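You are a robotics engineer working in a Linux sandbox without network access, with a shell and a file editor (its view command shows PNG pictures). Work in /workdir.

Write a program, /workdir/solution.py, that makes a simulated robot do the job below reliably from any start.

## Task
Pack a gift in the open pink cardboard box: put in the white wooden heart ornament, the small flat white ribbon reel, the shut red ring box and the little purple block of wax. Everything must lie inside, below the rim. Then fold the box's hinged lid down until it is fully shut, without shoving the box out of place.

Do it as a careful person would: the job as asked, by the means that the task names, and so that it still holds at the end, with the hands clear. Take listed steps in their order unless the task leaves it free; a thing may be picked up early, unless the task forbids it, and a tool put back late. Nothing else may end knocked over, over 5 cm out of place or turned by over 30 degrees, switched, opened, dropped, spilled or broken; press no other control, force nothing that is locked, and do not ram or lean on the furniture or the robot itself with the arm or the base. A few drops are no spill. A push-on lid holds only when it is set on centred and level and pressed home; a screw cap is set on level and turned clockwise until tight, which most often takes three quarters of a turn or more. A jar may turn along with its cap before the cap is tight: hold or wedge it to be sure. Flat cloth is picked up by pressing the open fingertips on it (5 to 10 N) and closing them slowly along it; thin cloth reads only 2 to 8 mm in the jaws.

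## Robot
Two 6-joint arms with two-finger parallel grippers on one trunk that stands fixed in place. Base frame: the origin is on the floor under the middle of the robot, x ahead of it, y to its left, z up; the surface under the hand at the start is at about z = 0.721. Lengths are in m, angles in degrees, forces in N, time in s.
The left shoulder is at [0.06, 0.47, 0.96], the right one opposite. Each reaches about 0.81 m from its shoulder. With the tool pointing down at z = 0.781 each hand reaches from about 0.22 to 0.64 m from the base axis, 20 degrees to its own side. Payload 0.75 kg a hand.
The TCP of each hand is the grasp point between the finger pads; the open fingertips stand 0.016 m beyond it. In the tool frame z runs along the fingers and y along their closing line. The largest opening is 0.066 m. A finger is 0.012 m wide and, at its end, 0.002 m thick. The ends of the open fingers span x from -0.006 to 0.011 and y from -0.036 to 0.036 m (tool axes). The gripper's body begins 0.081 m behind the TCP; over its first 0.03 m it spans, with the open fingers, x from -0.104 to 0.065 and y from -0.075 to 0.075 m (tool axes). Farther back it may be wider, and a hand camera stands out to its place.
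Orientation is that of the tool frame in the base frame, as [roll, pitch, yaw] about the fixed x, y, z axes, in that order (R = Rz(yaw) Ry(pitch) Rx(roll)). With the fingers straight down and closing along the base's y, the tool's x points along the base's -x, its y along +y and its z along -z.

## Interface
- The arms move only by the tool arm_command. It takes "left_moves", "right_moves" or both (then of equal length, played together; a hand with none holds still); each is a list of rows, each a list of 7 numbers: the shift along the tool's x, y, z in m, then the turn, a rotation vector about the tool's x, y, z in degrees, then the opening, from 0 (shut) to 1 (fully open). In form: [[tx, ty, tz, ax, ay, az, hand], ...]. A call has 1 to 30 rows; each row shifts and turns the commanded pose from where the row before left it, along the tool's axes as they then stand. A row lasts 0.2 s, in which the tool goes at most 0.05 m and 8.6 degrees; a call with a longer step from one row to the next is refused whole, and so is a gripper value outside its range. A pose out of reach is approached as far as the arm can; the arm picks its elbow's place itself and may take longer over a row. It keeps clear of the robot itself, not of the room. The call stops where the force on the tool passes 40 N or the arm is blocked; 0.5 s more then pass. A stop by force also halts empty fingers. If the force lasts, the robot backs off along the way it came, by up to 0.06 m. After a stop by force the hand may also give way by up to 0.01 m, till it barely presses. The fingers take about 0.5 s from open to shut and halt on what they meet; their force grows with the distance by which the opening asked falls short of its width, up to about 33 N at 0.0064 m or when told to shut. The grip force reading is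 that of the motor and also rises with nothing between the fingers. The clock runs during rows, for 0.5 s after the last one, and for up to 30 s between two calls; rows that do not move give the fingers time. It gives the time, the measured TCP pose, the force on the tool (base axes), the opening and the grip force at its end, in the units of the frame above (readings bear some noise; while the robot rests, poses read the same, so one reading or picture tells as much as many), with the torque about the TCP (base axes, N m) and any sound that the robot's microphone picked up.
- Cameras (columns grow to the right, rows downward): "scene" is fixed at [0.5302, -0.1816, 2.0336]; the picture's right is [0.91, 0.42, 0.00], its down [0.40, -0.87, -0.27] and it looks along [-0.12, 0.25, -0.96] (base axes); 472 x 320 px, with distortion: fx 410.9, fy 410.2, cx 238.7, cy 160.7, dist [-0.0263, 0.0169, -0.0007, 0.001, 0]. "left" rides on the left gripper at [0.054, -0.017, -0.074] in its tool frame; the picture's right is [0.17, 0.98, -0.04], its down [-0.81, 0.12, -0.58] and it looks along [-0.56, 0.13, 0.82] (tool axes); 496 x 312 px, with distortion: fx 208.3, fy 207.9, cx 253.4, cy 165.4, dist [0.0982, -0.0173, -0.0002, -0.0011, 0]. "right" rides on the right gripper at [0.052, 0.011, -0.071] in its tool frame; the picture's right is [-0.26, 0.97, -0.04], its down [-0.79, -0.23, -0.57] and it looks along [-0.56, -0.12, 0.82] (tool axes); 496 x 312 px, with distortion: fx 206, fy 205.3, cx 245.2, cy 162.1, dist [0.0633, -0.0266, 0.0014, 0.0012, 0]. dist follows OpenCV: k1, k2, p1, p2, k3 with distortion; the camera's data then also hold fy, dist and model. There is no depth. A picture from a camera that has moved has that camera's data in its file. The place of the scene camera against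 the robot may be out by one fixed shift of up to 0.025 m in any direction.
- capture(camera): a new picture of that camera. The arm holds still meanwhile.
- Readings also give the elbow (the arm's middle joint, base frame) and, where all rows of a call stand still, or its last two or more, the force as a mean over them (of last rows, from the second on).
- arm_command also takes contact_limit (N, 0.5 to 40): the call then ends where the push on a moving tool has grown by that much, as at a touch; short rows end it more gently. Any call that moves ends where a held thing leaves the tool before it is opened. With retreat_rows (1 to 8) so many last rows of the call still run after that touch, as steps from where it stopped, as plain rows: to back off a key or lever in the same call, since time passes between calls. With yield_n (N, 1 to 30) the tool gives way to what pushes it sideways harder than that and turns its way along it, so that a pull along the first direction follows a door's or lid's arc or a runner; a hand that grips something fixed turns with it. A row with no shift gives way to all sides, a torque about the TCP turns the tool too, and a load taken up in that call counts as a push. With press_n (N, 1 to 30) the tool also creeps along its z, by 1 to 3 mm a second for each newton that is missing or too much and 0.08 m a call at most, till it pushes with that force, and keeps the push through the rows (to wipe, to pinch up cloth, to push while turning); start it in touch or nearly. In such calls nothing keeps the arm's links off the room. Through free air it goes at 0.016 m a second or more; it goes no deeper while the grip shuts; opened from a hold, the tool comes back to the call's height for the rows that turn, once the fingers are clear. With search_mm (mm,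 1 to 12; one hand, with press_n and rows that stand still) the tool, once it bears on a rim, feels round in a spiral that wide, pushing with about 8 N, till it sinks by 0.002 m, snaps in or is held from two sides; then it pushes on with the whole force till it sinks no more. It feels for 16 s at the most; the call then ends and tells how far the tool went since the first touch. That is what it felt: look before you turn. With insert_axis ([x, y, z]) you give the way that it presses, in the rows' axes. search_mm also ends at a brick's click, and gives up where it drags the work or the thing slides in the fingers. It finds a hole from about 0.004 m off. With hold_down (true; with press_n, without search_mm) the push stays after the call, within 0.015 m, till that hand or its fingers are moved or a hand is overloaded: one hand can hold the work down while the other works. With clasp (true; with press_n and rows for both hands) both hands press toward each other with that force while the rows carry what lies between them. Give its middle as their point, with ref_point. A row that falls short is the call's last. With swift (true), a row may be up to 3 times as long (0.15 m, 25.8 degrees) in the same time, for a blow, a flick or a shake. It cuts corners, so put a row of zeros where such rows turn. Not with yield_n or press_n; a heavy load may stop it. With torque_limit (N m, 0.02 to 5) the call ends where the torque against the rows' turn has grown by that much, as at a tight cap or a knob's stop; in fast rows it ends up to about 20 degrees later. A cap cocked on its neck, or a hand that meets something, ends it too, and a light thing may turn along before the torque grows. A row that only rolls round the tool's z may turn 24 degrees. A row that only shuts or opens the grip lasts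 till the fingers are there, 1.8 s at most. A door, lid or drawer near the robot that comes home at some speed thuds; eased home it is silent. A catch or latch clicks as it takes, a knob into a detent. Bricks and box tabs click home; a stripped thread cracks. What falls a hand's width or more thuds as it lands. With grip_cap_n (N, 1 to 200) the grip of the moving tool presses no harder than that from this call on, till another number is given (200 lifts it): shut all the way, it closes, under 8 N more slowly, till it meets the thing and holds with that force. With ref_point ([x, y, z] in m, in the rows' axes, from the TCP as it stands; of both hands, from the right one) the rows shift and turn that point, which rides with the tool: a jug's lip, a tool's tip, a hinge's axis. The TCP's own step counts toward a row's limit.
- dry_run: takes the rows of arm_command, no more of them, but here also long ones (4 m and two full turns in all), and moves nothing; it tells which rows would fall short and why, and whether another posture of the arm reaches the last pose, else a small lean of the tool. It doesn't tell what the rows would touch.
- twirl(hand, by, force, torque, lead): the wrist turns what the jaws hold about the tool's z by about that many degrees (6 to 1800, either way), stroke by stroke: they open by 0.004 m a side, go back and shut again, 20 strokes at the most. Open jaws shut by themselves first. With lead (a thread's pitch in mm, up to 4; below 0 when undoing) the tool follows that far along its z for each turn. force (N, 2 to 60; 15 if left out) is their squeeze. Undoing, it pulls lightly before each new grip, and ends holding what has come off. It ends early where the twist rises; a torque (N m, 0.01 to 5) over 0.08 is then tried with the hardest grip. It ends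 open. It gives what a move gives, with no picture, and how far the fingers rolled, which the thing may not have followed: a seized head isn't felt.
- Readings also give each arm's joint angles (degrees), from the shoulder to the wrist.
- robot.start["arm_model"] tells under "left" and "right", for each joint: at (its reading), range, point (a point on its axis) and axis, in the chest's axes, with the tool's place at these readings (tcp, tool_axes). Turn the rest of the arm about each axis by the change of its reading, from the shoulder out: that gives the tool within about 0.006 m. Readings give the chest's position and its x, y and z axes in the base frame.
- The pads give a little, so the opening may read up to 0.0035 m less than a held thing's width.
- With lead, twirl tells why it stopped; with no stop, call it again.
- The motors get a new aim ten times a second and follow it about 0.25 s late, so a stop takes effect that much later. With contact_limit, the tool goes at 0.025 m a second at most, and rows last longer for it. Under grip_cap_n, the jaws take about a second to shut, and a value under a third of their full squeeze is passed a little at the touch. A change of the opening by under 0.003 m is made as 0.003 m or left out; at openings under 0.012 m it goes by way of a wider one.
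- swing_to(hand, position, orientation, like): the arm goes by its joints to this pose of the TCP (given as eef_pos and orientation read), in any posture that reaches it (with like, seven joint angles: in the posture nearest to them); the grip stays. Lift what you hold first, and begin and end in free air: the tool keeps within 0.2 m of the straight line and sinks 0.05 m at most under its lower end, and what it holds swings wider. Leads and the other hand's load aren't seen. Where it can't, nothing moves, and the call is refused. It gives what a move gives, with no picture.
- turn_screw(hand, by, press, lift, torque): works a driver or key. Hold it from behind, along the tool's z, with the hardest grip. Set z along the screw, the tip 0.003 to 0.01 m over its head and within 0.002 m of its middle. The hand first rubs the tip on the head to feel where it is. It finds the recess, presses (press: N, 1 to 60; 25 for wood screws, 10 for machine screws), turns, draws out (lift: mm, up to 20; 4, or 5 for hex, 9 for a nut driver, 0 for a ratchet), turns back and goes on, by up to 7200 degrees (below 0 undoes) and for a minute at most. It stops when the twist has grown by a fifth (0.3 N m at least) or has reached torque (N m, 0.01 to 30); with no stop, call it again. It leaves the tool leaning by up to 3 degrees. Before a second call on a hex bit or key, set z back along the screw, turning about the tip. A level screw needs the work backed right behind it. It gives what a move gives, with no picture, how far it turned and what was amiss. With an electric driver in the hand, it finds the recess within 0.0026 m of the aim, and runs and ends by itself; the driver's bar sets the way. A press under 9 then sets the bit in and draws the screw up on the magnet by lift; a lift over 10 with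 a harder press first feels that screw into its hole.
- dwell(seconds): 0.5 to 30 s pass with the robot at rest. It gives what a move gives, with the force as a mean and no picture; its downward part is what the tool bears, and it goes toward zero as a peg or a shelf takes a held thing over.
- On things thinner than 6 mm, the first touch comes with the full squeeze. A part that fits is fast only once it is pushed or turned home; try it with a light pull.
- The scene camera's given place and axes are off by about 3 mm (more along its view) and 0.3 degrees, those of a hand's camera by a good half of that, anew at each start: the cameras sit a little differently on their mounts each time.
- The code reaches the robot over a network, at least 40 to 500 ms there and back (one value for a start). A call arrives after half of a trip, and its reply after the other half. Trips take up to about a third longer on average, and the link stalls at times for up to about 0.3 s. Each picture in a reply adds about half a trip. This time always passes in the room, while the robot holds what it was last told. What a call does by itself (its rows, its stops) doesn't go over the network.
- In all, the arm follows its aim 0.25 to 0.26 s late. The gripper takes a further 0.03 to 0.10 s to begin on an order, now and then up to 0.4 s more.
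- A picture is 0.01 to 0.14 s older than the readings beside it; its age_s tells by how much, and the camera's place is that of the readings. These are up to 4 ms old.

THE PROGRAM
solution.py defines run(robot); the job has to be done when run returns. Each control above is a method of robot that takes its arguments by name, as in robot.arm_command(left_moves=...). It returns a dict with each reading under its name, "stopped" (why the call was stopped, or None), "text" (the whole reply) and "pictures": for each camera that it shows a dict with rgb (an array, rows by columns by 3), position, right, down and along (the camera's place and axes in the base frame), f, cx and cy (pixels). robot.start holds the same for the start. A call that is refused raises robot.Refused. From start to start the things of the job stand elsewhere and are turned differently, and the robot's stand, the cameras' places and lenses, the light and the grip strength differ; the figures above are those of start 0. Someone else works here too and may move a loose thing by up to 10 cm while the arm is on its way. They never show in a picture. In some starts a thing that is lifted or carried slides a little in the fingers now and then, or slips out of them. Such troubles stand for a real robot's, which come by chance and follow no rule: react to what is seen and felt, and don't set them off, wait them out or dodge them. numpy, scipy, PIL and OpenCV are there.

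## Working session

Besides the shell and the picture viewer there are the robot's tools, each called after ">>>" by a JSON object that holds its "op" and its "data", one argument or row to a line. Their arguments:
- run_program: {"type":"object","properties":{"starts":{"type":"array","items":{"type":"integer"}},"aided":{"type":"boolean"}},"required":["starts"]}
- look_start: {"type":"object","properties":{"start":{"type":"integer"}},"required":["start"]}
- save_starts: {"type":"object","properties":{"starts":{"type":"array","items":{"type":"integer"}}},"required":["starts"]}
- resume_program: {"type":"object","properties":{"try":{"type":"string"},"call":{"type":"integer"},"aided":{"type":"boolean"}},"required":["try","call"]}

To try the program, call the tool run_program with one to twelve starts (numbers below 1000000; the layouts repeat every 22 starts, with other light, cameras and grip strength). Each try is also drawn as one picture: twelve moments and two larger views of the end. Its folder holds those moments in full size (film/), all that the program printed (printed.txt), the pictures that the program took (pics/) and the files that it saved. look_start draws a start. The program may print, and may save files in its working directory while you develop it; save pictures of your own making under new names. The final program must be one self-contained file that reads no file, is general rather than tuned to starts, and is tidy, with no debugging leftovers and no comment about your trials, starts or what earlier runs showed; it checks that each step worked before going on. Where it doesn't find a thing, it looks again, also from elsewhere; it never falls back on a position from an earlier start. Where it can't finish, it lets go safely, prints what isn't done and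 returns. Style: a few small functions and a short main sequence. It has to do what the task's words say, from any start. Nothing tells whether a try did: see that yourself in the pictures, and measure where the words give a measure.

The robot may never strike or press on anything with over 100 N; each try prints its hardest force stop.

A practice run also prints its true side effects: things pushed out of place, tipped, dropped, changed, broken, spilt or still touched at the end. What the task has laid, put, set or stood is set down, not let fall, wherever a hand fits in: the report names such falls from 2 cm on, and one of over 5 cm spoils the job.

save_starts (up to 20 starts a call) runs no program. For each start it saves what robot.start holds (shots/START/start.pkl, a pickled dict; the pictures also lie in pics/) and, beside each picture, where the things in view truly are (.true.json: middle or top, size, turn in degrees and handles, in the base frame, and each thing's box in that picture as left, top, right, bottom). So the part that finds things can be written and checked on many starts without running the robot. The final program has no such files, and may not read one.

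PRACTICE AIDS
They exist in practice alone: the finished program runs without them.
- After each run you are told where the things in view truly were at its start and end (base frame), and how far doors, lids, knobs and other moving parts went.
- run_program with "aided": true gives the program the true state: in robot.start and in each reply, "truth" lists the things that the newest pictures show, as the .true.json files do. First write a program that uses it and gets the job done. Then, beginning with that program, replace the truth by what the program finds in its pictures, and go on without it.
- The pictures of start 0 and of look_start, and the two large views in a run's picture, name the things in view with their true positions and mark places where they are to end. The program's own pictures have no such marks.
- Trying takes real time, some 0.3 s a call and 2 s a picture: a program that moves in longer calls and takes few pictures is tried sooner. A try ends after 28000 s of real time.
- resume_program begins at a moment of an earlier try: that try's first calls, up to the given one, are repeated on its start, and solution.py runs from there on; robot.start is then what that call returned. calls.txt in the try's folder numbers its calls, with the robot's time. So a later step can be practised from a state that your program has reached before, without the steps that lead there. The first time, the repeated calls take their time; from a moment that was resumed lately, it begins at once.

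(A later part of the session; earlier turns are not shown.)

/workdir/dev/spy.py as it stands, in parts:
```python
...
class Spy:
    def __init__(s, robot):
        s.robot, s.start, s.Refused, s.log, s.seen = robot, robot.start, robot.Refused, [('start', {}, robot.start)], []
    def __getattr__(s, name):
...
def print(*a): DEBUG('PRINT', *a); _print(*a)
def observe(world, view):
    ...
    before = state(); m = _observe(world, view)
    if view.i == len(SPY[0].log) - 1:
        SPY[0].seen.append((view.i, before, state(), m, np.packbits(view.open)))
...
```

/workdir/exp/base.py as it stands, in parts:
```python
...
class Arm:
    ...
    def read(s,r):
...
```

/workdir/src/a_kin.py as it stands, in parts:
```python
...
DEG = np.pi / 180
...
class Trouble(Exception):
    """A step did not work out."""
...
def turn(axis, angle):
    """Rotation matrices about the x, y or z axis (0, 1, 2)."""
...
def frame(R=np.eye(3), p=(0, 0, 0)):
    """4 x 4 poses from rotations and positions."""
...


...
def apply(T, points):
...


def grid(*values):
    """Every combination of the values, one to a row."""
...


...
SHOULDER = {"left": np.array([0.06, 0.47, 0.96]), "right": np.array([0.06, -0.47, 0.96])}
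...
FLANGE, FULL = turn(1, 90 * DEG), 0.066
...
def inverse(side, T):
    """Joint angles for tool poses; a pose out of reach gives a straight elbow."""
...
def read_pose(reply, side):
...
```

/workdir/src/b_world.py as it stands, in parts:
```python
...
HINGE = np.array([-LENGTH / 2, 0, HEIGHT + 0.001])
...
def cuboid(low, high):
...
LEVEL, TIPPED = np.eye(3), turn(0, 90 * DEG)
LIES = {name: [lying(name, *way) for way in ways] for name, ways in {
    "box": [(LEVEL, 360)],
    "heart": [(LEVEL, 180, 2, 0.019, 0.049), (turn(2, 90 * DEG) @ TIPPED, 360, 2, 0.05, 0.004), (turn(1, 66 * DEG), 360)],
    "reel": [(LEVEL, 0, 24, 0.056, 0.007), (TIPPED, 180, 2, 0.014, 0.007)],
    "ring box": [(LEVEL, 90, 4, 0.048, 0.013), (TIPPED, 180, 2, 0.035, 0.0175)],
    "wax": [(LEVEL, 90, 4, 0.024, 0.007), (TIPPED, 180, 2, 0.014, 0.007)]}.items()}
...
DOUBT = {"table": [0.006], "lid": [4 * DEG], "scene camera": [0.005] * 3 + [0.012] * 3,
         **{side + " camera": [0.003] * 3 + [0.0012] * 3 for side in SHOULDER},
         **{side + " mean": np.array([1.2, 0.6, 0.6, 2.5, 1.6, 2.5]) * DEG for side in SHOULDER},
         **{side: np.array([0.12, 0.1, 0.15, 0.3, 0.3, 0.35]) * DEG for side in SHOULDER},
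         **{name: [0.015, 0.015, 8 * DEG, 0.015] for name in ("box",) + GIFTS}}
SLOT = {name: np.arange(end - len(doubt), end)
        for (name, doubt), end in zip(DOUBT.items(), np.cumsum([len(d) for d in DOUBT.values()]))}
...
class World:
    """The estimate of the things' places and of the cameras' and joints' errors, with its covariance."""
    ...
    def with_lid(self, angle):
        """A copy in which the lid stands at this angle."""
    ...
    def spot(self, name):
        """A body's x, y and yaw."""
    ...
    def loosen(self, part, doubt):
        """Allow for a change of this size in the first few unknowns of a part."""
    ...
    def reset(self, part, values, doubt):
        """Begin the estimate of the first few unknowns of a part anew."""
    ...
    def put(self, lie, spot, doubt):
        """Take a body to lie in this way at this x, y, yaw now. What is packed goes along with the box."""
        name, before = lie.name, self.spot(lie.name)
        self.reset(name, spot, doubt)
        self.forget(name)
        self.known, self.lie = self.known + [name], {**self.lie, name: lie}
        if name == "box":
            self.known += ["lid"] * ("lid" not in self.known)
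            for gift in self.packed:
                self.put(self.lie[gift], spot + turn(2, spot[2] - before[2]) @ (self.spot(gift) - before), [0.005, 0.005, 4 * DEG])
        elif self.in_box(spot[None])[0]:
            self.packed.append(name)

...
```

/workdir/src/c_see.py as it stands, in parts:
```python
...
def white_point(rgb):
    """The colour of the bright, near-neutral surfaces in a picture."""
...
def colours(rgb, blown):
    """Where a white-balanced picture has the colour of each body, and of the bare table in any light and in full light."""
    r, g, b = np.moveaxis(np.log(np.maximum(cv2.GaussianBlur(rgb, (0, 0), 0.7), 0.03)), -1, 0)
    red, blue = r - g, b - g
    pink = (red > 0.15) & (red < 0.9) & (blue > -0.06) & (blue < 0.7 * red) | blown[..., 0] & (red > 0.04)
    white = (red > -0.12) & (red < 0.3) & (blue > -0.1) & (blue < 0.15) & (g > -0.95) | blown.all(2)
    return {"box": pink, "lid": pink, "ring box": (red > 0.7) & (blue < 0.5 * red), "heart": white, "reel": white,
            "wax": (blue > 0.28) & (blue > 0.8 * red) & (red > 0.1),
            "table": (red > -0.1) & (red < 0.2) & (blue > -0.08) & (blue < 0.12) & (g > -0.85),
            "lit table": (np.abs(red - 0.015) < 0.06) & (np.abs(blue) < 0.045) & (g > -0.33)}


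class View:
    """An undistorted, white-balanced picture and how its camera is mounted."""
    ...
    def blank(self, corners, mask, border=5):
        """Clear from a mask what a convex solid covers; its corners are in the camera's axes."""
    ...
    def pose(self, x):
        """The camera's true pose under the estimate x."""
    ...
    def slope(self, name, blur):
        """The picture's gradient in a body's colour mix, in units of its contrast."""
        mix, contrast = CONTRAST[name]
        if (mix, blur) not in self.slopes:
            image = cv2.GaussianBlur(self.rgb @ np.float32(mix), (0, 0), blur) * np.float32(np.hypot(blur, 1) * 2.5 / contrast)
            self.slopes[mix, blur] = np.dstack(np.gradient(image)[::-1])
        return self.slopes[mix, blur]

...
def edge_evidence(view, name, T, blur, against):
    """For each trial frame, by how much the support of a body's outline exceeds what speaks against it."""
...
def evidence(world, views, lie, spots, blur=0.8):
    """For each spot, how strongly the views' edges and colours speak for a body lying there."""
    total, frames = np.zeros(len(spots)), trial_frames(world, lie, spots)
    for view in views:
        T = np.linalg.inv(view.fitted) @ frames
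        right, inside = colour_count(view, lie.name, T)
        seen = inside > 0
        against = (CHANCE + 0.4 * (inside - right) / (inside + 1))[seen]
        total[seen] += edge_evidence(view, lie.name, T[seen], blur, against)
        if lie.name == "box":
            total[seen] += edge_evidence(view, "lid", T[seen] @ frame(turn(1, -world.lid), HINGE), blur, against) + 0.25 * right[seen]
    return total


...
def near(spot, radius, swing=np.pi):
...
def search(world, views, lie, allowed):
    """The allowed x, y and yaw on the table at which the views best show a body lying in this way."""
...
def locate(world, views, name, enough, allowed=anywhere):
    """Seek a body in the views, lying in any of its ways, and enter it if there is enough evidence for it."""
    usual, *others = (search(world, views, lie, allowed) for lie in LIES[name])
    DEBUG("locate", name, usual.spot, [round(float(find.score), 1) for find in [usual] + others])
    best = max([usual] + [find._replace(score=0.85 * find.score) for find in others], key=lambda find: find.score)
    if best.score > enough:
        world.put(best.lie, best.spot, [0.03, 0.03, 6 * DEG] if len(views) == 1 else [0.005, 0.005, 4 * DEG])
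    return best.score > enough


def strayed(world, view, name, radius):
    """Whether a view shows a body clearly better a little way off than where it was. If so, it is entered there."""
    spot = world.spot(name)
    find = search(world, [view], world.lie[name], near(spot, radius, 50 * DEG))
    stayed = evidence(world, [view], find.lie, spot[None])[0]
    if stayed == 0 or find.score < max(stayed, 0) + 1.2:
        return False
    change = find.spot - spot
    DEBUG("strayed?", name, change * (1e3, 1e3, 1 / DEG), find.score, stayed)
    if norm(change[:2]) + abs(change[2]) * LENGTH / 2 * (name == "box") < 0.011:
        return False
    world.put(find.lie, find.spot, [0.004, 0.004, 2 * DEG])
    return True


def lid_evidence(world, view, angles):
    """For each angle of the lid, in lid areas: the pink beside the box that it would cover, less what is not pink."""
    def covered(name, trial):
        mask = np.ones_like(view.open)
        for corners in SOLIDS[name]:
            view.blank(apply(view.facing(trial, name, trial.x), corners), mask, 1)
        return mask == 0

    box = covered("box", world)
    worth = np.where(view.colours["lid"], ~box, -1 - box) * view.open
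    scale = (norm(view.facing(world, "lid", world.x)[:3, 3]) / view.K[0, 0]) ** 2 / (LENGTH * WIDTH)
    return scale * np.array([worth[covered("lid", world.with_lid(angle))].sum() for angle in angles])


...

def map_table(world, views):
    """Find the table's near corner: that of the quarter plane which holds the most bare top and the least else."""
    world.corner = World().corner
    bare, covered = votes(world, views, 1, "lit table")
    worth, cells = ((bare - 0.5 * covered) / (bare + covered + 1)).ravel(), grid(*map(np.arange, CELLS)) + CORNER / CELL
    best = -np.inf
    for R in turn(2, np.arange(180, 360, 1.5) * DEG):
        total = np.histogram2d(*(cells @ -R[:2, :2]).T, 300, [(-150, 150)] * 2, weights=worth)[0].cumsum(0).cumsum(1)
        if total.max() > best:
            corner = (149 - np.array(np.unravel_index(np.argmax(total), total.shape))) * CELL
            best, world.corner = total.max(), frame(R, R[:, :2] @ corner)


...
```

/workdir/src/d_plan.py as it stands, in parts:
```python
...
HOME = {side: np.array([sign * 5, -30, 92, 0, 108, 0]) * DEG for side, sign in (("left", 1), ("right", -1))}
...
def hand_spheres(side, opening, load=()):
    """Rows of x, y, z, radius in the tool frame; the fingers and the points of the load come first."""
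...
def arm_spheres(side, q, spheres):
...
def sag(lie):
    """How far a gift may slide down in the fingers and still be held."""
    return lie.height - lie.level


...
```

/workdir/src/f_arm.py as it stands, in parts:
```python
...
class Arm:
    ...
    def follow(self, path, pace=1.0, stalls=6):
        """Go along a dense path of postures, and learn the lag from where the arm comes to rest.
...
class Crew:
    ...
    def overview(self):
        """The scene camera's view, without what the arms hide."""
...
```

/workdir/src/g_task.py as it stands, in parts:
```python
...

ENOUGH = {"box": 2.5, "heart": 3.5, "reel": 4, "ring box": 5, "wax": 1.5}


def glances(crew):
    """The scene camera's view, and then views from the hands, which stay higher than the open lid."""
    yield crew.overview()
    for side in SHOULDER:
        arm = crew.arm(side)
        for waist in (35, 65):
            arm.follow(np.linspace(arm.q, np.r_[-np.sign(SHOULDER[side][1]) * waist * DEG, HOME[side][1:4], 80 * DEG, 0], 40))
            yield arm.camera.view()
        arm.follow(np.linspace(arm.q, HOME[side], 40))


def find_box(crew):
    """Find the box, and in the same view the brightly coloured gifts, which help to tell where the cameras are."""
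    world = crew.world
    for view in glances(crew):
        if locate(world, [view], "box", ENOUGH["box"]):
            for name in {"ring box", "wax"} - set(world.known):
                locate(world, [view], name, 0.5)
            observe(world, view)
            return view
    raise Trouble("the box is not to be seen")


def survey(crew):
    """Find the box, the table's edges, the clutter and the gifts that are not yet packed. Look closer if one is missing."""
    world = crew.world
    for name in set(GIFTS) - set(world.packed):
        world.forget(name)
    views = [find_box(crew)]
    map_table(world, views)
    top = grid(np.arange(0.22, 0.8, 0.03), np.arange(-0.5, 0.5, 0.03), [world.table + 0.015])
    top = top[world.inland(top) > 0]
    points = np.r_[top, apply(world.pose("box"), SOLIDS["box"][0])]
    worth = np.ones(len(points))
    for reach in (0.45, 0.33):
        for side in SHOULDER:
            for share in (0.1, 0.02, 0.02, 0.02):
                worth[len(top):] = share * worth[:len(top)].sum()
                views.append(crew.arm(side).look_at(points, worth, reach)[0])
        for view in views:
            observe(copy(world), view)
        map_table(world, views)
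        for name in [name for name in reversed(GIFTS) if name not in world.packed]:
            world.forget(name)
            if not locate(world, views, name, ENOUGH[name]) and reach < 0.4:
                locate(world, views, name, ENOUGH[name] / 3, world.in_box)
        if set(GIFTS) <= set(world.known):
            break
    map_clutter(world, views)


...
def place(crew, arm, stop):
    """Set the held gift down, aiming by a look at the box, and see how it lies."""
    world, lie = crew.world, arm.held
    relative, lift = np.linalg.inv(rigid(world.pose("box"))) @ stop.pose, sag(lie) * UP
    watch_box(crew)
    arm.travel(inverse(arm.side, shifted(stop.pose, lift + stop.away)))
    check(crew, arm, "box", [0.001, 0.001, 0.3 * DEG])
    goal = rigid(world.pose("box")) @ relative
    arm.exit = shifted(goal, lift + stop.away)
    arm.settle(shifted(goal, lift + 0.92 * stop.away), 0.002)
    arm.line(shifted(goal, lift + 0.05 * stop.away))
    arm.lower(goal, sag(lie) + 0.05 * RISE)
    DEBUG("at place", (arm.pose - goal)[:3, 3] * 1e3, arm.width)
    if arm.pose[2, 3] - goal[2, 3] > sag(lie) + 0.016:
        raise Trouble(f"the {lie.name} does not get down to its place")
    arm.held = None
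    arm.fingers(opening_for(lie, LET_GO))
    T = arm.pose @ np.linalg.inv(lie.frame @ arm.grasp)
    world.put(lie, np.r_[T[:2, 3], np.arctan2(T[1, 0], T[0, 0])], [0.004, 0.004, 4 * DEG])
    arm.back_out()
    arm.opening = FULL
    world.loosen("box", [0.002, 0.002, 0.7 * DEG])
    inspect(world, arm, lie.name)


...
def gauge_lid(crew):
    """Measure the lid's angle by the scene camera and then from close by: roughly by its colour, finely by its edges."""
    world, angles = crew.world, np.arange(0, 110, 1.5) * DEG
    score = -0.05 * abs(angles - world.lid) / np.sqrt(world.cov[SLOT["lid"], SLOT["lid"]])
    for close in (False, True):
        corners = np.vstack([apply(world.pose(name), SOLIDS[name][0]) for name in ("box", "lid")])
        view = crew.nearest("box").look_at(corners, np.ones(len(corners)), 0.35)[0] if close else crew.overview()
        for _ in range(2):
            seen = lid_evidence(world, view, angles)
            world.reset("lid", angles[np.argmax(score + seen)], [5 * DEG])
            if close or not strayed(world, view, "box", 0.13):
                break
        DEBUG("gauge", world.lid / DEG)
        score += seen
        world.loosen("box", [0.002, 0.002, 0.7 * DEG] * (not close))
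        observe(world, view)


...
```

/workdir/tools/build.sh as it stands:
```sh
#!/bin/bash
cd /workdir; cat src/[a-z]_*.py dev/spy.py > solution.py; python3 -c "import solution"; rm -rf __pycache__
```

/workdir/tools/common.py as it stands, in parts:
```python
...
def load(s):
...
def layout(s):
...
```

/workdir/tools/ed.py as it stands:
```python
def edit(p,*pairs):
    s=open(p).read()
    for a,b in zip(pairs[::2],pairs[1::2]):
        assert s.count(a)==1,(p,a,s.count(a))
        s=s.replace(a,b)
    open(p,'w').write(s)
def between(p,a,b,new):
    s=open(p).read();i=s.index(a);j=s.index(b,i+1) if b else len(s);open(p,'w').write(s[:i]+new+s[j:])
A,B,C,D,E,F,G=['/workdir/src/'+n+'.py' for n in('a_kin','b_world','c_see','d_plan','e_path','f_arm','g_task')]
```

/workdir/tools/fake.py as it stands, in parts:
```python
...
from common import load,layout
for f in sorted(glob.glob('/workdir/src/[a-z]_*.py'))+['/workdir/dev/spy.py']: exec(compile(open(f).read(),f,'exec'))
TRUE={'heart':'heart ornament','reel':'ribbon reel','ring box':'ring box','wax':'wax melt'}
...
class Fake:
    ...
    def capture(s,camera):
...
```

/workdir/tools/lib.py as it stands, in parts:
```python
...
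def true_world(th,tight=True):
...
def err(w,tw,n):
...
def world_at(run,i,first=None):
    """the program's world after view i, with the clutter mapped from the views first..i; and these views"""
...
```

View /workdir/runs/019_start3/film.png

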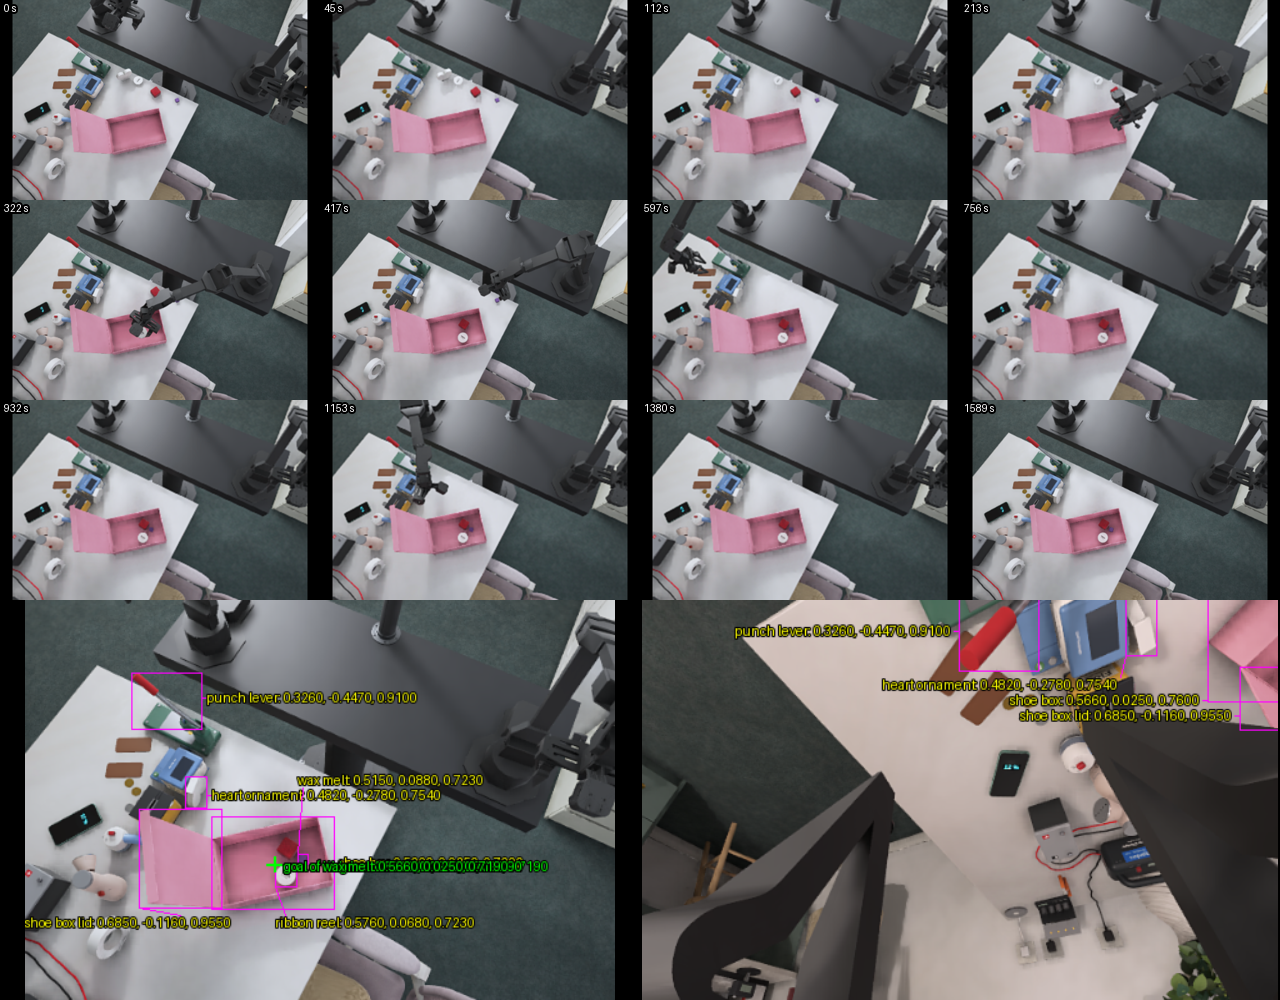

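```bash
cd /workdir && python3 - <<'E'
exec(open('tools/ed.py').read())
edit(B,'''(turn(2, 90 * DEG) @ TIPPED, 360, 2, 0.05, 0.004), (turn(1, 66 * DEG), 360)],''','''(turn(2, 90 * DEG) @ TIPPED, 360, 2, 0.05, 0.004),
              (TIPPED @ TIPPED, 180, 2, 0.022, 0.006), (turn(1, 66 * DEG), 360)],''')
edit(D,'return lie.height - lie.level','return lie.height - lie.frame[2] @ (0, 0, lie.level, 1)')
edit(C,'''        """The picture's gradient in a body's colour mix, in units of its contrast."""''','''        """The picture's gradient in a body's colour mix, in units of its contrast. Folds within the pink do not count."""''',
'''            image = cv2.GaussianBlur(self.rgb @ np.float32(mix), (0, 0), blur) * np.float32(np.hypot(blur, 1) * 2.5 / contrast)
            self.slopes[mix, blur] = np.dstack(np.gradient(image)[::-1])
''','''            slope = np.dstack(np.gradient(self.rgb @ np.float32(mix))[::-1]) * np.float32(np.hypot(blur, 1) * 2.5 / contrast)
            if name in ("box", "lid"):
                slope[ndimage.binary_erosion(self.colours["deep pink"], iterations=3)] = 0
            self.slopes[mix, blur] = cv2.GaussianBlur(slope, (0, 0), blur)
''',
'''"wax": (blue > 0.28) & (blue > 0.8 * red) & (red > 0.1),''','''"wax": (blue > 0.28) & (blue > 0.8 * red) & (red > 0.1), "deep pink": pink & (red > 0.35),''',
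'''            total[seen] += edge_evidence(view, "lid", T[seen] @ frame(turn(1, -world.lid), HINGE), blur, against) + 0.25 * right[seen]
''','''            total[seen] += edge_evidence(view, "lid", T[seen] @ frame(turn(1, -world.lid), HINGE), blur, against)
''')
between(G,'def glances','def survey','''def glances(crew):
    """Views of the table from the hands, which stay higher than the open lid."""
    for side in SHOULDER:
        arm = crew.arm(side)
        for waist in (30, 60):
            arm.follow(np.linspace(arm.q, np.r_[-np.sign(SHOULDER[side][1]) * waist * DEG, HOME[side][1:4], 80 * DEG, 0], 40))
            yield arm.camera.view()
        arm.follow(np.linspace(arm.q, HOME[side], 40))


def guess_box(world, views):
    """Enter the box as the first view that shows it has it. The pink in all views tells which end has the lid."""
    for view in views:
        guesses = []
        for lid, yaw in grid((94, 98, 102, 105), range(0, 360, 90)) * DEG:
            guess = world.with_lid(lid)
            find = search(guess, [view], LIES["box"][0], near(np.r_[0, 0, yaw], np.inf, 50 * DEG))
            if find.score > ENOUGH["box"]:
                guess.put(find.lie, find.spot, ROUGHLY)
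                guesses.append((find.score + 2 * sum(lid_evidence(guess, other, [lid])[0] for other in views), lid, find))
                DEBUG("guess", lid / DEG, find.spot, find.score, guesses[-1][0])
        if guesses:
            _, lid, find = max(guesses, key=lambda guess: guess[0])
            world.reset("lid", lid, DOUBT["lid"])
            world.put(find.lie, find.spot, ROUGHLY)
            return view
    raise Trouble("the box is not to be seen")


def find_box(crew):
    """Find the box, and in the same view the brightly coloured gifts, which help to tell where the cameras are."""
    world, view = crew.world, crew.overview()
    if "box" in world.known:
        strayed(world, view, "box", 0.15)
    else:
        view = guess_box(world, [view, *glances(crew)])
    for name in {"ring box", "wax"} - set(world.known):
        locate(world, [view], name, 0.5)
    observe(world, view)
    return view


''')
edit(C,'[0.03, 0.03, 6 * DEG] if len(views) == 1 else [0.005, 0.005, 4 * DEG]','ROUGHLY if len(views) == 1 else NEARLY','world.put(find.lie, find.spot, [0.004, 0.004, 2 * DEG])','world.put(find.lie, find.spot, NEARLY)')
edit(B,', [0.005, 0.005, 4 * DEG])',', NEARLY)','SLOT = {name','ROUGHLY, NEARLY = [0.03, 0.03, 6 * DEG], [0.005, 0.005, 4 * DEG]\nSLOT = {name')
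edit(G,'np.arctan2(T[1, 0], T[0, 0])], [0.004, 0.004, 4 * DEG])','np.arctan2(T[1, 0], T[0, 0])], NEARLY)','ENOUGH = {"box": 2.5','ENOUGH = {"box": 1')
edit('dev/spy.py',"        s.robot, s.start,","        if len(robot.start.get('pictures') or ()) < 3: robot.start['pictures'] = {c: robot.capture(camera=c)['pictures'][c] for c in ('scene', 'left', 'right')}\n        s.robot, s.start,")
E
cat > /tmp/t44.py <<'E'
exec(open('/workdir/tools/lib.py').read())
G=[]
def DEBUG(*a): G.append(a)
for s in range(int(sys.argv[1]),40,2):
    st=load(s);tw=true_world(layout(s));p=st['pictures']['scene'];v=View(p,white_point(p['rgb']),'scene');w=World();t=time.time();G.clear()
    for k in SHOULDER:
        cs,rs=arm_spheres(k,inverse(k,read_pose(st,k)),hand_spheres(k,FULL))
        for a,b in zip(apply(np.linalg.inv(v.fitted),cs),rs): v.blank(cuboid(a-b,a+b),v.open,7)
    guess_box(w,[v]);m=observe(w,v);ok=[np.cos(g[2][2]-tw.spot('box')[2])>.9 for g in G]
    f=lambda k,t:max([g[k] for g,o in zip(G,ok) if o==t],default=0)
    print(s,err(w,tw,'box'),f'lid {(w.lid-tw.lid)/DEG:.1f} | {f(3,1):.1f} {f(3,0):.1f} | {f(4,1):.1f} {f(4,0):.1f} | {time.time()-t:.0f}s')
E
export OMP_NUM_THREADS=1; (for p in 0 1; do python3 /tmp/t44.py $p > /tmp/o$p.txt 2>&1 & done; wait); paste /tmp/o0.txt /tmp/o1.txt;(for p in 0 1; do python3 /tmp/t43.py $p > /tmp/o$p.txt 2>&1 & done; wait); cat /tmp/o0.txt /tmp/o1.txt | grep -v start
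```

```text
0  5.1 13.2  0.1 lid 0.0 | 4.4 2.9 | 4.4 1.3 | 4s	1 -1.4 -9.7 -0.2 lid 1.5 | 6.3 3.9 | 6.4 1.9 | 4s
2  2.2  3.4  0.6 lid 0.4 | 3.9 3.1 | 4.1 1.8 | 5s	3  2.3 -9.3  0.1 lid -0.2 | 7.3 4.1 | 8.8 3.6 | 5s
4 -5.5  4.2 -0.2 lid -1.1 | 6.3 3.5 | 7.6 3.2 | 4s	5  4.7  9.6  0.3 lid -0.3 | 6.1 4.5 | 6.9 3.6 | 5s
6 -6.2  1.3 -0.0 lid -0.2 | 4.4 3.6 | 5.1 2.7 | 4s	7 -3.1  9.3  0.5 lid 0.0 | 6.0 3.9 | 6.8 2.6 | 4s
8 -2.8 -0.7  0.7 lid 1.2 | 5.4 3.9 | 5.5 2.1 | 4s	9 -10.4 -4.4  0.2 lid -0.3 | 5.9 2.8 | 8.0 2.5 | 5s
10 -10.3 -3.3 -0.5 lid -0.2 | 5.1 3.2 | 5.9 2.6 | 4s	11  9.8  8.2 -0.5 lid -0.1 | 3.8 2.6 | 4.4 1.6 | 4s
12 -4.5  3.2  0.5 lid -0.6 | 5.6 4.1 | 6.6 4.8 | 4s	13  1.0 -11.8  0.6 lid 0.1 | 3.5 2.2 | 4.0 0.5 | 4s
14  2.8 -1.1  0.1 lid -11.3 | 4.0 3.2 | 3.9 2.5 | 3s	15  8.4  2.5  0.3 lid 1.9 | 6.6 4.2 | 6.7 2.2 | 4s
16 -4.5  5.1 -0.1 lid -0.4 | 6.3 4.5 | 7.5 5.2 | 4s	17 15.0  2.8  0.4 lid -0.4 | 7.2 4.6 | 8.3 3.9 | 5s
18 -4.3 -11.1  0.2 lid -1.0 | 6.0 3.1 | 6.4 2.6 | 4s	19 -4.2 -0.6  0.5 lid -4.5 | 4.6 2.1 | 6.1 2.0 | 4s
20 -8.7  8.7 -0.3 lid -0.6 | 5.8 3.6 | 6.6 3.1 | 4s	21 -1.1 -9.6  0.2 lid -0.3 | 7.8 4.1 | 8.3 3.6 | 4s
22 -1.0 -3.5  0.3 lid 1.7 | 6.1 3.5 | 6.2 1.7 | 4s	23  6.6 13.5 -0.1 lid -0.0 | 4.0 2.1 | 4.4 0.4 | 4s
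24 12.9  0.7  0.7 lid 0.4 | 3.8 2.4 | 4.4 1.4 | 4s	25 -0.1 -0.4  0.1 lid -1.1 | 6.4 3.2 | 7.6 2.3 | 4s
26 -10.1 -5.6 -0.3 lid -0.3 | 5.1 2.9 | 5.9 1.8 | 4s	27 -8.8  8.6  1.0 lid -0.6 | 4.4 2.8 | 6.2 2.6 | 5s
28  3.4  0.4 -0.0 lid 2.0 | 4.3 3.0 | 4.5 1.3 | 4s	29  4.5  9.2  0.2 lid -3.3 | 4.5 2.8 | 6.1 2.4 | 4s
30 13.6  1.1 -0.1 lid -0.1 | 4.7 2.6 | 5.4 1.4 | 4s	31 10.8  0.3  0.5 lid -0.7 | 5.4 3.9 | 6.6 4.3 | 4s
32 -8.8 -3.7 -0.5 lid -0.5 | 5.5 2.9 | 6.6 2.1 | 4s	33 15.9  6.8 -0.5 lid -0.2 | 3.0 2.0 | 3.8 1.0 | 4s
34 -8.4 -6.0  0.4 lid -0.4 | 5.0 2.7 | 6.2 2.0 | 5s	35  2.6  4.3  0.8 lid 0.0 | 4.6 3.1 | 5.2 2.0 | 4s
36  5.4 -5.9 -0.2 lid -1.3 | 2.8 0.0 | 3.8 0.0 | 4s	37 -5.3  3.7  0.3 lid -0.3 | 4.8 2.6 | 5.5 1.2 | 4s
38  2.6 -8.0 -0.3 lid -0.6 | 6.2 4.2 | 7.1 3.1 | 4s	39  9.5  5.4  0.3 lid -0.3 | 6.1 3.2 | 7.3 2.5 | 5s
  still shift max 1.6 stayed min 3.1 moved margins [3.74 3.76] [3.18 3.57]
  still shift max 6.0 stayed min -1.1 moved margins [2.64 2.88] [2.96 3.07]
  still shift max 2.1 stayed min 5.9 moved margins [5.94 6.65] [6.   6.61]
  still shift max 3.0 stayed min 4.4 moved margins [6.15 6.22] [6.17 6.22]
  still shift max 1.2 stayed min 4.7 moved margins [5.33] [5.27]
  still shift max 6.2 stayed min 2.4 moved margins [3.91 4.07] [3.66 4.06]
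  still shift max 3.9 stayed min 2.0 moved margins [2.9 3. ] [2.92 2.93]
  still shift max 3.2 stayed min 2.2 moved margins [3.34 4.19] [3.4  4.09]
  still shift max 2.0 stayed min 4.1 moved margins [5.78 6.95] [5.85 6.96]
   ! 100 [-2.72  5.18  2.68  1.75 -0.98 12.22  5.84 -3.22  0.84]
   ! 133 [ 1.87  1.98  3.54  1.14 -2.78 56.98  3.16 -4.99  4.44]
  still shift max 5.9 stayed min 2.0 moved margins [1.14 1.75] [2.42 3.16]
  still shift max 4.3 stayed min 1.8 moved margins [4.01 4.6 ] [4.17 4.36]
  still shift max 2.2 stayed min 3.6 moved margins [3.86 5.7 ] [4.25 5.73]
```

```bash
cd /workdir && python3 - <<'E'
exec(open('tools/ed.py').read())
edit(G,'''        strayed(world, view, "box", 0.15)
''','''        strayed(world, view, "box", 0.15)
        for part in ("box", "scene camera"):
            world.loosen(part, np.array(DOUBT[part]) / 2)
''','''    observe(world, view)
    return view
''','''    observe(world, view)
    world.loosen("lid", DOUBT["lid"])
    return view
''','''        map_table(world, views)
        for name in [name''','''        world.reset("lid", SWING[np.argmax(sum(lid_evidence(world, view, SWING) for view in views))], [2 * DEG])
        DEBUG("lid is at", world.lid / DEG)
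        if world.lid < 80 * DEG:
            raise Trouble("the lid does not stand open")
        map_table(world, views)
        for name in [name''',
'''    world, angles = crew.world, np.arange(0, 110, 1.5) * DEG
    score = -0.05 * abs(angles - world.lid)''','''    world = crew.world
    score = -0.05 * abs(SWING - world.lid)''','lid_evidence(world, view, angles)','lid_evidence(world, view, SWING)','angles[np.argmax(score + seen)]','SWING[np.argmax(score + seen)]',
'''"wax": 1.5}
''','''"wax": 1.5}
SWING = np.arange(0, 110, 1.5) * DEG
''')
E
bash tools/build.sh; export OMP_NUM_THREADS=1; (python3 tools/fake.py 12; python3 tools/fake.py 14) > /tmp/f0.txt 2>&1 &  (python3 tools/fake.py 21;  python3 tools/fake.py 3 x slip=heart:2:10 move=box:75:0.05:0.04:8) > /tmp/f1.txt 2>&1; wait; cat /tmp/f0.txt /tmp/f1.txt | sed "s/'//g"; grep -h "guess\|lid is" runs/fake_start14/notes.txt
```

```text
[12] in [heart:1.0, reel:1.0, ring box:1.0, wax:1.0] lid -0 t 377 cpu 87 plans []
[14] in [heart:1.0, reel:1.0, ring box:1.0, wax:1.0] lid -0 t 359 cpu 91 plans []
[21] in [heart:1.0, reel:1.0, ring box:1.0, wax:1.0] lid -0 t 371 cpu 95 plans []
Trouble: the heart slipped out of the fingers
Trouble: the box has moved
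Trouble: not packed: ring box
[3, x, slip=heart:2:10, move=box:75:0.05:0.04:8] in [heart:-1.0, reel:1.0, wax:1.0] lid -0 t 605 cpu 155 plans []
[13] guess 94 [0.46 0.09 1.86] 5.2 4.3
[13] guess 94 [0.45 0.15 5.01] 4.22 -1.58
[13] guess 98 [0.45 0.15 1.87] 5.03 6.67
[13] guess 98 [0.45 0.15 5.01] 4.16 -1.2
[13] guess 102 [0.45 0.15 1.87] 6.83 8.38
[13] guess 102 [0.45 0.15 5.01] 4.02 -0.697
[13] guess 105 [0.45 0.15 1.87] 9.59 10.9
[13] guess 105 [0.47 0.08 5.01] 3.95 0.1
[32] lid is at 105
```

>>> {"op": "resume_program", "data": {
  "try": "019_start3",
  "call": 31,
  "aided": true
}}

```text
start 3: the program ran to its end; ended at 858 s after 281 calls; force stops 0; side effects: none; picture: runs/020_start3/film.png
truly, at the start (base frame, m): heart ornament middle [0.304, -0.205, 0.754], turned -34.0 degrees; shoe box middle [0.566, 0.026, 0.76], turned -140.0 degrees; ribbon reel middle [0.284, -0.124, 0.719], turned -13.0 degrees; ring box middle [0.306, 0.006, 0.722], turned 65.0 degrees; wax melt middle [0.29, 0.141, 0.719], turned -40.0 degrees; shoe box lid middle [0.685, -0.116, 0.955], turned to 105.0 degrees (shut 0.0, open 105.0); punch lever middle [0.326, -0.447, 0.91], turned to -0.0 degrees (shut 0.0, open 35.0)
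truly, at the end (base frame, m): shoe box middle [0.567, 0.025, 0.76], turned -140.0 degrees; shoe box lid middle [0.562, 0.03, 0.809], turned to -0.0 degrees (shut 0.0, open 105.0); punch lever middle [0.326, -0.447, 0.91], turned to -0.0 degrees (shut 0.0, open 35.0)
truly, parts that move: shoe box lid turns from 0 (shut) to 105 (open) degrees: 105 at the start, -0 to 105 on the way, -0 at the end; punch lever turns from 0 (shut) to 35 (open) degrees: -0 at the start, -0 to -0 on the way, -0 at the end; punch ram slides from 0 (shut) to 16 (open) mm: -0 at the start, -0 to -0 on the way, -0 at the end; ring box lid turns from 0 (shut) to 105 (open) degrees: -0 at the start, -0 to -0 on the way, -0 at the end; counting money box lid turns from 0 (shut) to 105 (open) degrees: -0 at the start, -0 to -0 on the way, -0 at the end; label printer lid turns from 0 (shut) to 105 (open) degrees: -0 at the start, -0 to -0 on the way, -0 at the end; bobble remover power slides from 0 (shut) to 14 (open) mm: -0 at the start, -0 to -0 on the way, -0 at the end; counting money box clear button slides from 0 (shut) to 3 (open) mm: -0 at the start, -0 to -0 on the way, -0 at the end
Trouble: the fingers do not get down to the heart
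Trouble: the heart slipped out of the fingers
```

```bash
cd /workdir; grep "PRINT\|locate ring\|plan \|strayed" runs/fakex_start3/notes.txt | cut -c1-100 | tail -14; echo; grep "TRUE.*hear\|locate heart\|plan \|PRINT\|grip\|guess 10[25]" runs/020_start3/notes.txt | cut -c1-100 | head -40
```

```text
[30] plan heart right 0.263 0.471 30
[40] PRINT Trouble: the heart slipped out of the fingers
[44] locate ring box [0.31 0.   1.12] [3.3, 2.8]
[63] locate ring box [0.31 0.01 1.13] [31.7, 12.2]
[63] plan heart right 0.249 0.225 30
[85] plan reel left 0.228 0.126 30
[108] plan ring box left 0.15 0.225 20
[133] plan wax left 0.134 0.438 0
[135] strayed? box [50.07 40.95  7.95] 8.23 -9.18
[135] PRINT Trouble: the box has moved
[154] plan wax left 0.118 0.434 10
[188] locate ring box [ 0.51  0.04 -0.06] [17.0, 5.7]
[190] PRINT Trouble: not packed: ring box
[192] locate ring box [ 0.51  0.04 -0.07] [1.9, 1.5]

[1] TRUE hear 482 -278 754 -170 180; box 566 26 760 -140 0; ribb 284 -124 719 -13 0; ring 306 6 722 
[13] guess 102 [0.57 0.02 5.41] 3.53 -1.49
[13] guess 102 [0.57 0.02 2.28] 5 11.3
[13] guess 102 [0.57 0.02 2.28] 5.16 11.5
[13] guess 102 [0.57 0.01 5.41] 3.55 -1.4
[13] guess 105 [0.57 0.01 5.43] 2.78 -2.3
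[13] guess 105 [0.57 0.01 2.27] 7.3 13.7
[13] guess 105 [0.57 0.01 2.27] 7.22 13.6
[13] guess 105 [0.57 0.01 5.41] 3.44 -1.78
[31] locate heart [ 0.35 -0.62  1.59] [1.7, 0.4, 11.8, 1.6]
[31] plan heart right 1.99 0.175 20
[42] TRUE hear 482 -276 754 -173 180
[43] PRINT Trouble: the fingers do not get down to the heart
[64] locate heart [ 0.82 -0.57  2.75] [1.4, -0.1, 4.9, 0.8]
[64] plan heart right 0.909 0.162 20
[76] at grip [2.43 0.42 5.34]
[77] TRUE hear 482 -276 754 -174 177
[77] grip heart 0.0212 25.5
[78] TRUE hear 476 -275 862 -172 176
[80] TRUE hear 443 -186 876 164 179
[83] TRUE hear 444 -181 869 164 179
[84] TRUE hear 441 -183 754 164 179
[86] TRUE hear 442 -181 754 164 177
[87] TRUE hear 441 -183 754 164 180
[90] plan heart right 0.121 0.235 30
[99] at grip [ 1.02 -0.1   0.74]
[100] grip heart 0.0211 24.9
[101] TRUE hear 537 -225 752 -27 66
[101] PRINT Trouble: the heart slipped out of the fingers
[122] locate heart [ 0.28 -0.13  1.28] [1.1, -0.1, 1.2, 18.1]
[122] plan heart right 0.141 0.329 40
[130] at grip [-1.14 -0.87 -1.68]
[131] TRUE hear 536 -226 752 -29 66
[131] grip heart 0.0171 25.3
[132] TRUE hear 535 -224 876 -28 66
[134] TRUE hear 325 -144 879 96 6
[135] TRUE hear 563 -40 912 -156 1
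[138] TRUE hear 569 -37 912 -156 1
[139] TRUE hear 569 -39 908 -155 1
[140] TRUE hear 606 -21 798 -156 0
```

```bash
cd /workdir; grep "locate ring\|PRINT" runs/fakex_start3/notes.txt | tail -3; python3 - <<'E'
exec(open('/workdir/tools/lib.py').read())
w,_=world_at('fakex_start3',999);print(w.packed,(np.linalg.inv(w.pose('box'))@w.pose('ring box'))[:3,3]*1e3)
E
python3 tools/brief.py 019_start4 019_start13 019_start17 | cut -c1-400; grep "stroke\|^\[[0-9]*\] lid\|TRUE.*lid" runs/019_start4/notes.txt | cut -c1-120 | tail -n +2 | head -20
```

```text
[188] locate ring box [ 0.51  0.04 -0.06] [17.0, 5.7]
[190] PRINT Trouble: not packed: ring box
[192] locate ring box [ 0.51  0.04 -0.07] [1.9, 1.5]
['reel', 'wax', 'ring box', 'heart'] [63.97 91.15  3.  ]
019_start4 hear/l10(0.5,0.0) reel/l10(0.1,0.1) ring/l0(0.1,0.1) wax/l20(0.1,0.1) g105 >104.6 g105 >105.0 Sl[116.__7.] T90 T63 T34 T3 g3 >8.2 g1.5 >4.0 Sl[14.97_0._] <160 ['click']> T1. g3 >3.6 g0 >0.4 calls 168
019_start13 hear/r30(0.2,0.3) reel/r30(0.2,0.2) 
    [52] !!Trouble: the reel is not where it was reel/r40(0.3,0.2) ring/r10(0.1,0.4) wax/r30(0.2,0.2) g105 >105.0 g105 >104.8 Sr[115.84__7._] T88 T61 T3 g1.5 >3.8 g3 >2.8 Sr[13.81_0._].. T1. <192 ['click']>.. g0 >-0.5 g0 >-0.2 calls 200
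019_start17 hear/r10(0.2,0.1) reel/l30(0.2,0.4) ring/r10(0.1,0.3) wax/l10(0.1,0.6) g104 >104.3 g104 >106.0 Sl[117.03__7._] T89 T62 T4 g3 >3.4 g3 >3.5 Sr[14.49_0._] T2.... <189 ['click']> T0.. g0 >-0.3 g0 >0.5 calls 197
[143] stroke cost 2.07
[143] stroke left [ 0.16  0.25 -0.08 -1.34  1.   -1.52  0.    0.01] [116.   7.]
[147] TRUE lid 90
[147] lid 88.8 [-1.1   3.89 -0.1 ] [21.3, 7.7, -3.1]
[148] TRUE lid 63
[148] lid 61.5 [ 1.36 -0.21  0.07] [16.3, 6.2, -4.2]
[149] TRUE lid 34
[149] lid 34.3 [0.28 0.05 2.46] [2.3, 1.3, 6.3]
[150] TRUE lid 3
[150] lid 7 [-1.04 -0.57 -1.14] [-10.8, -4.5, 5.8]
[156] stroke cost 0.0843
[156] stroke left [ 0.28  0.23  0.    2.53  0.02  0.16  0.73 -0.03] [14.97  0.  ]
[160] TRUE hear 370 347 761 129 0; box 450 370 763 -81 0; lid 1
[160] lid 0 [-0.59 -1.7   1.38] [-1.0, 0.1, 12.9]
```

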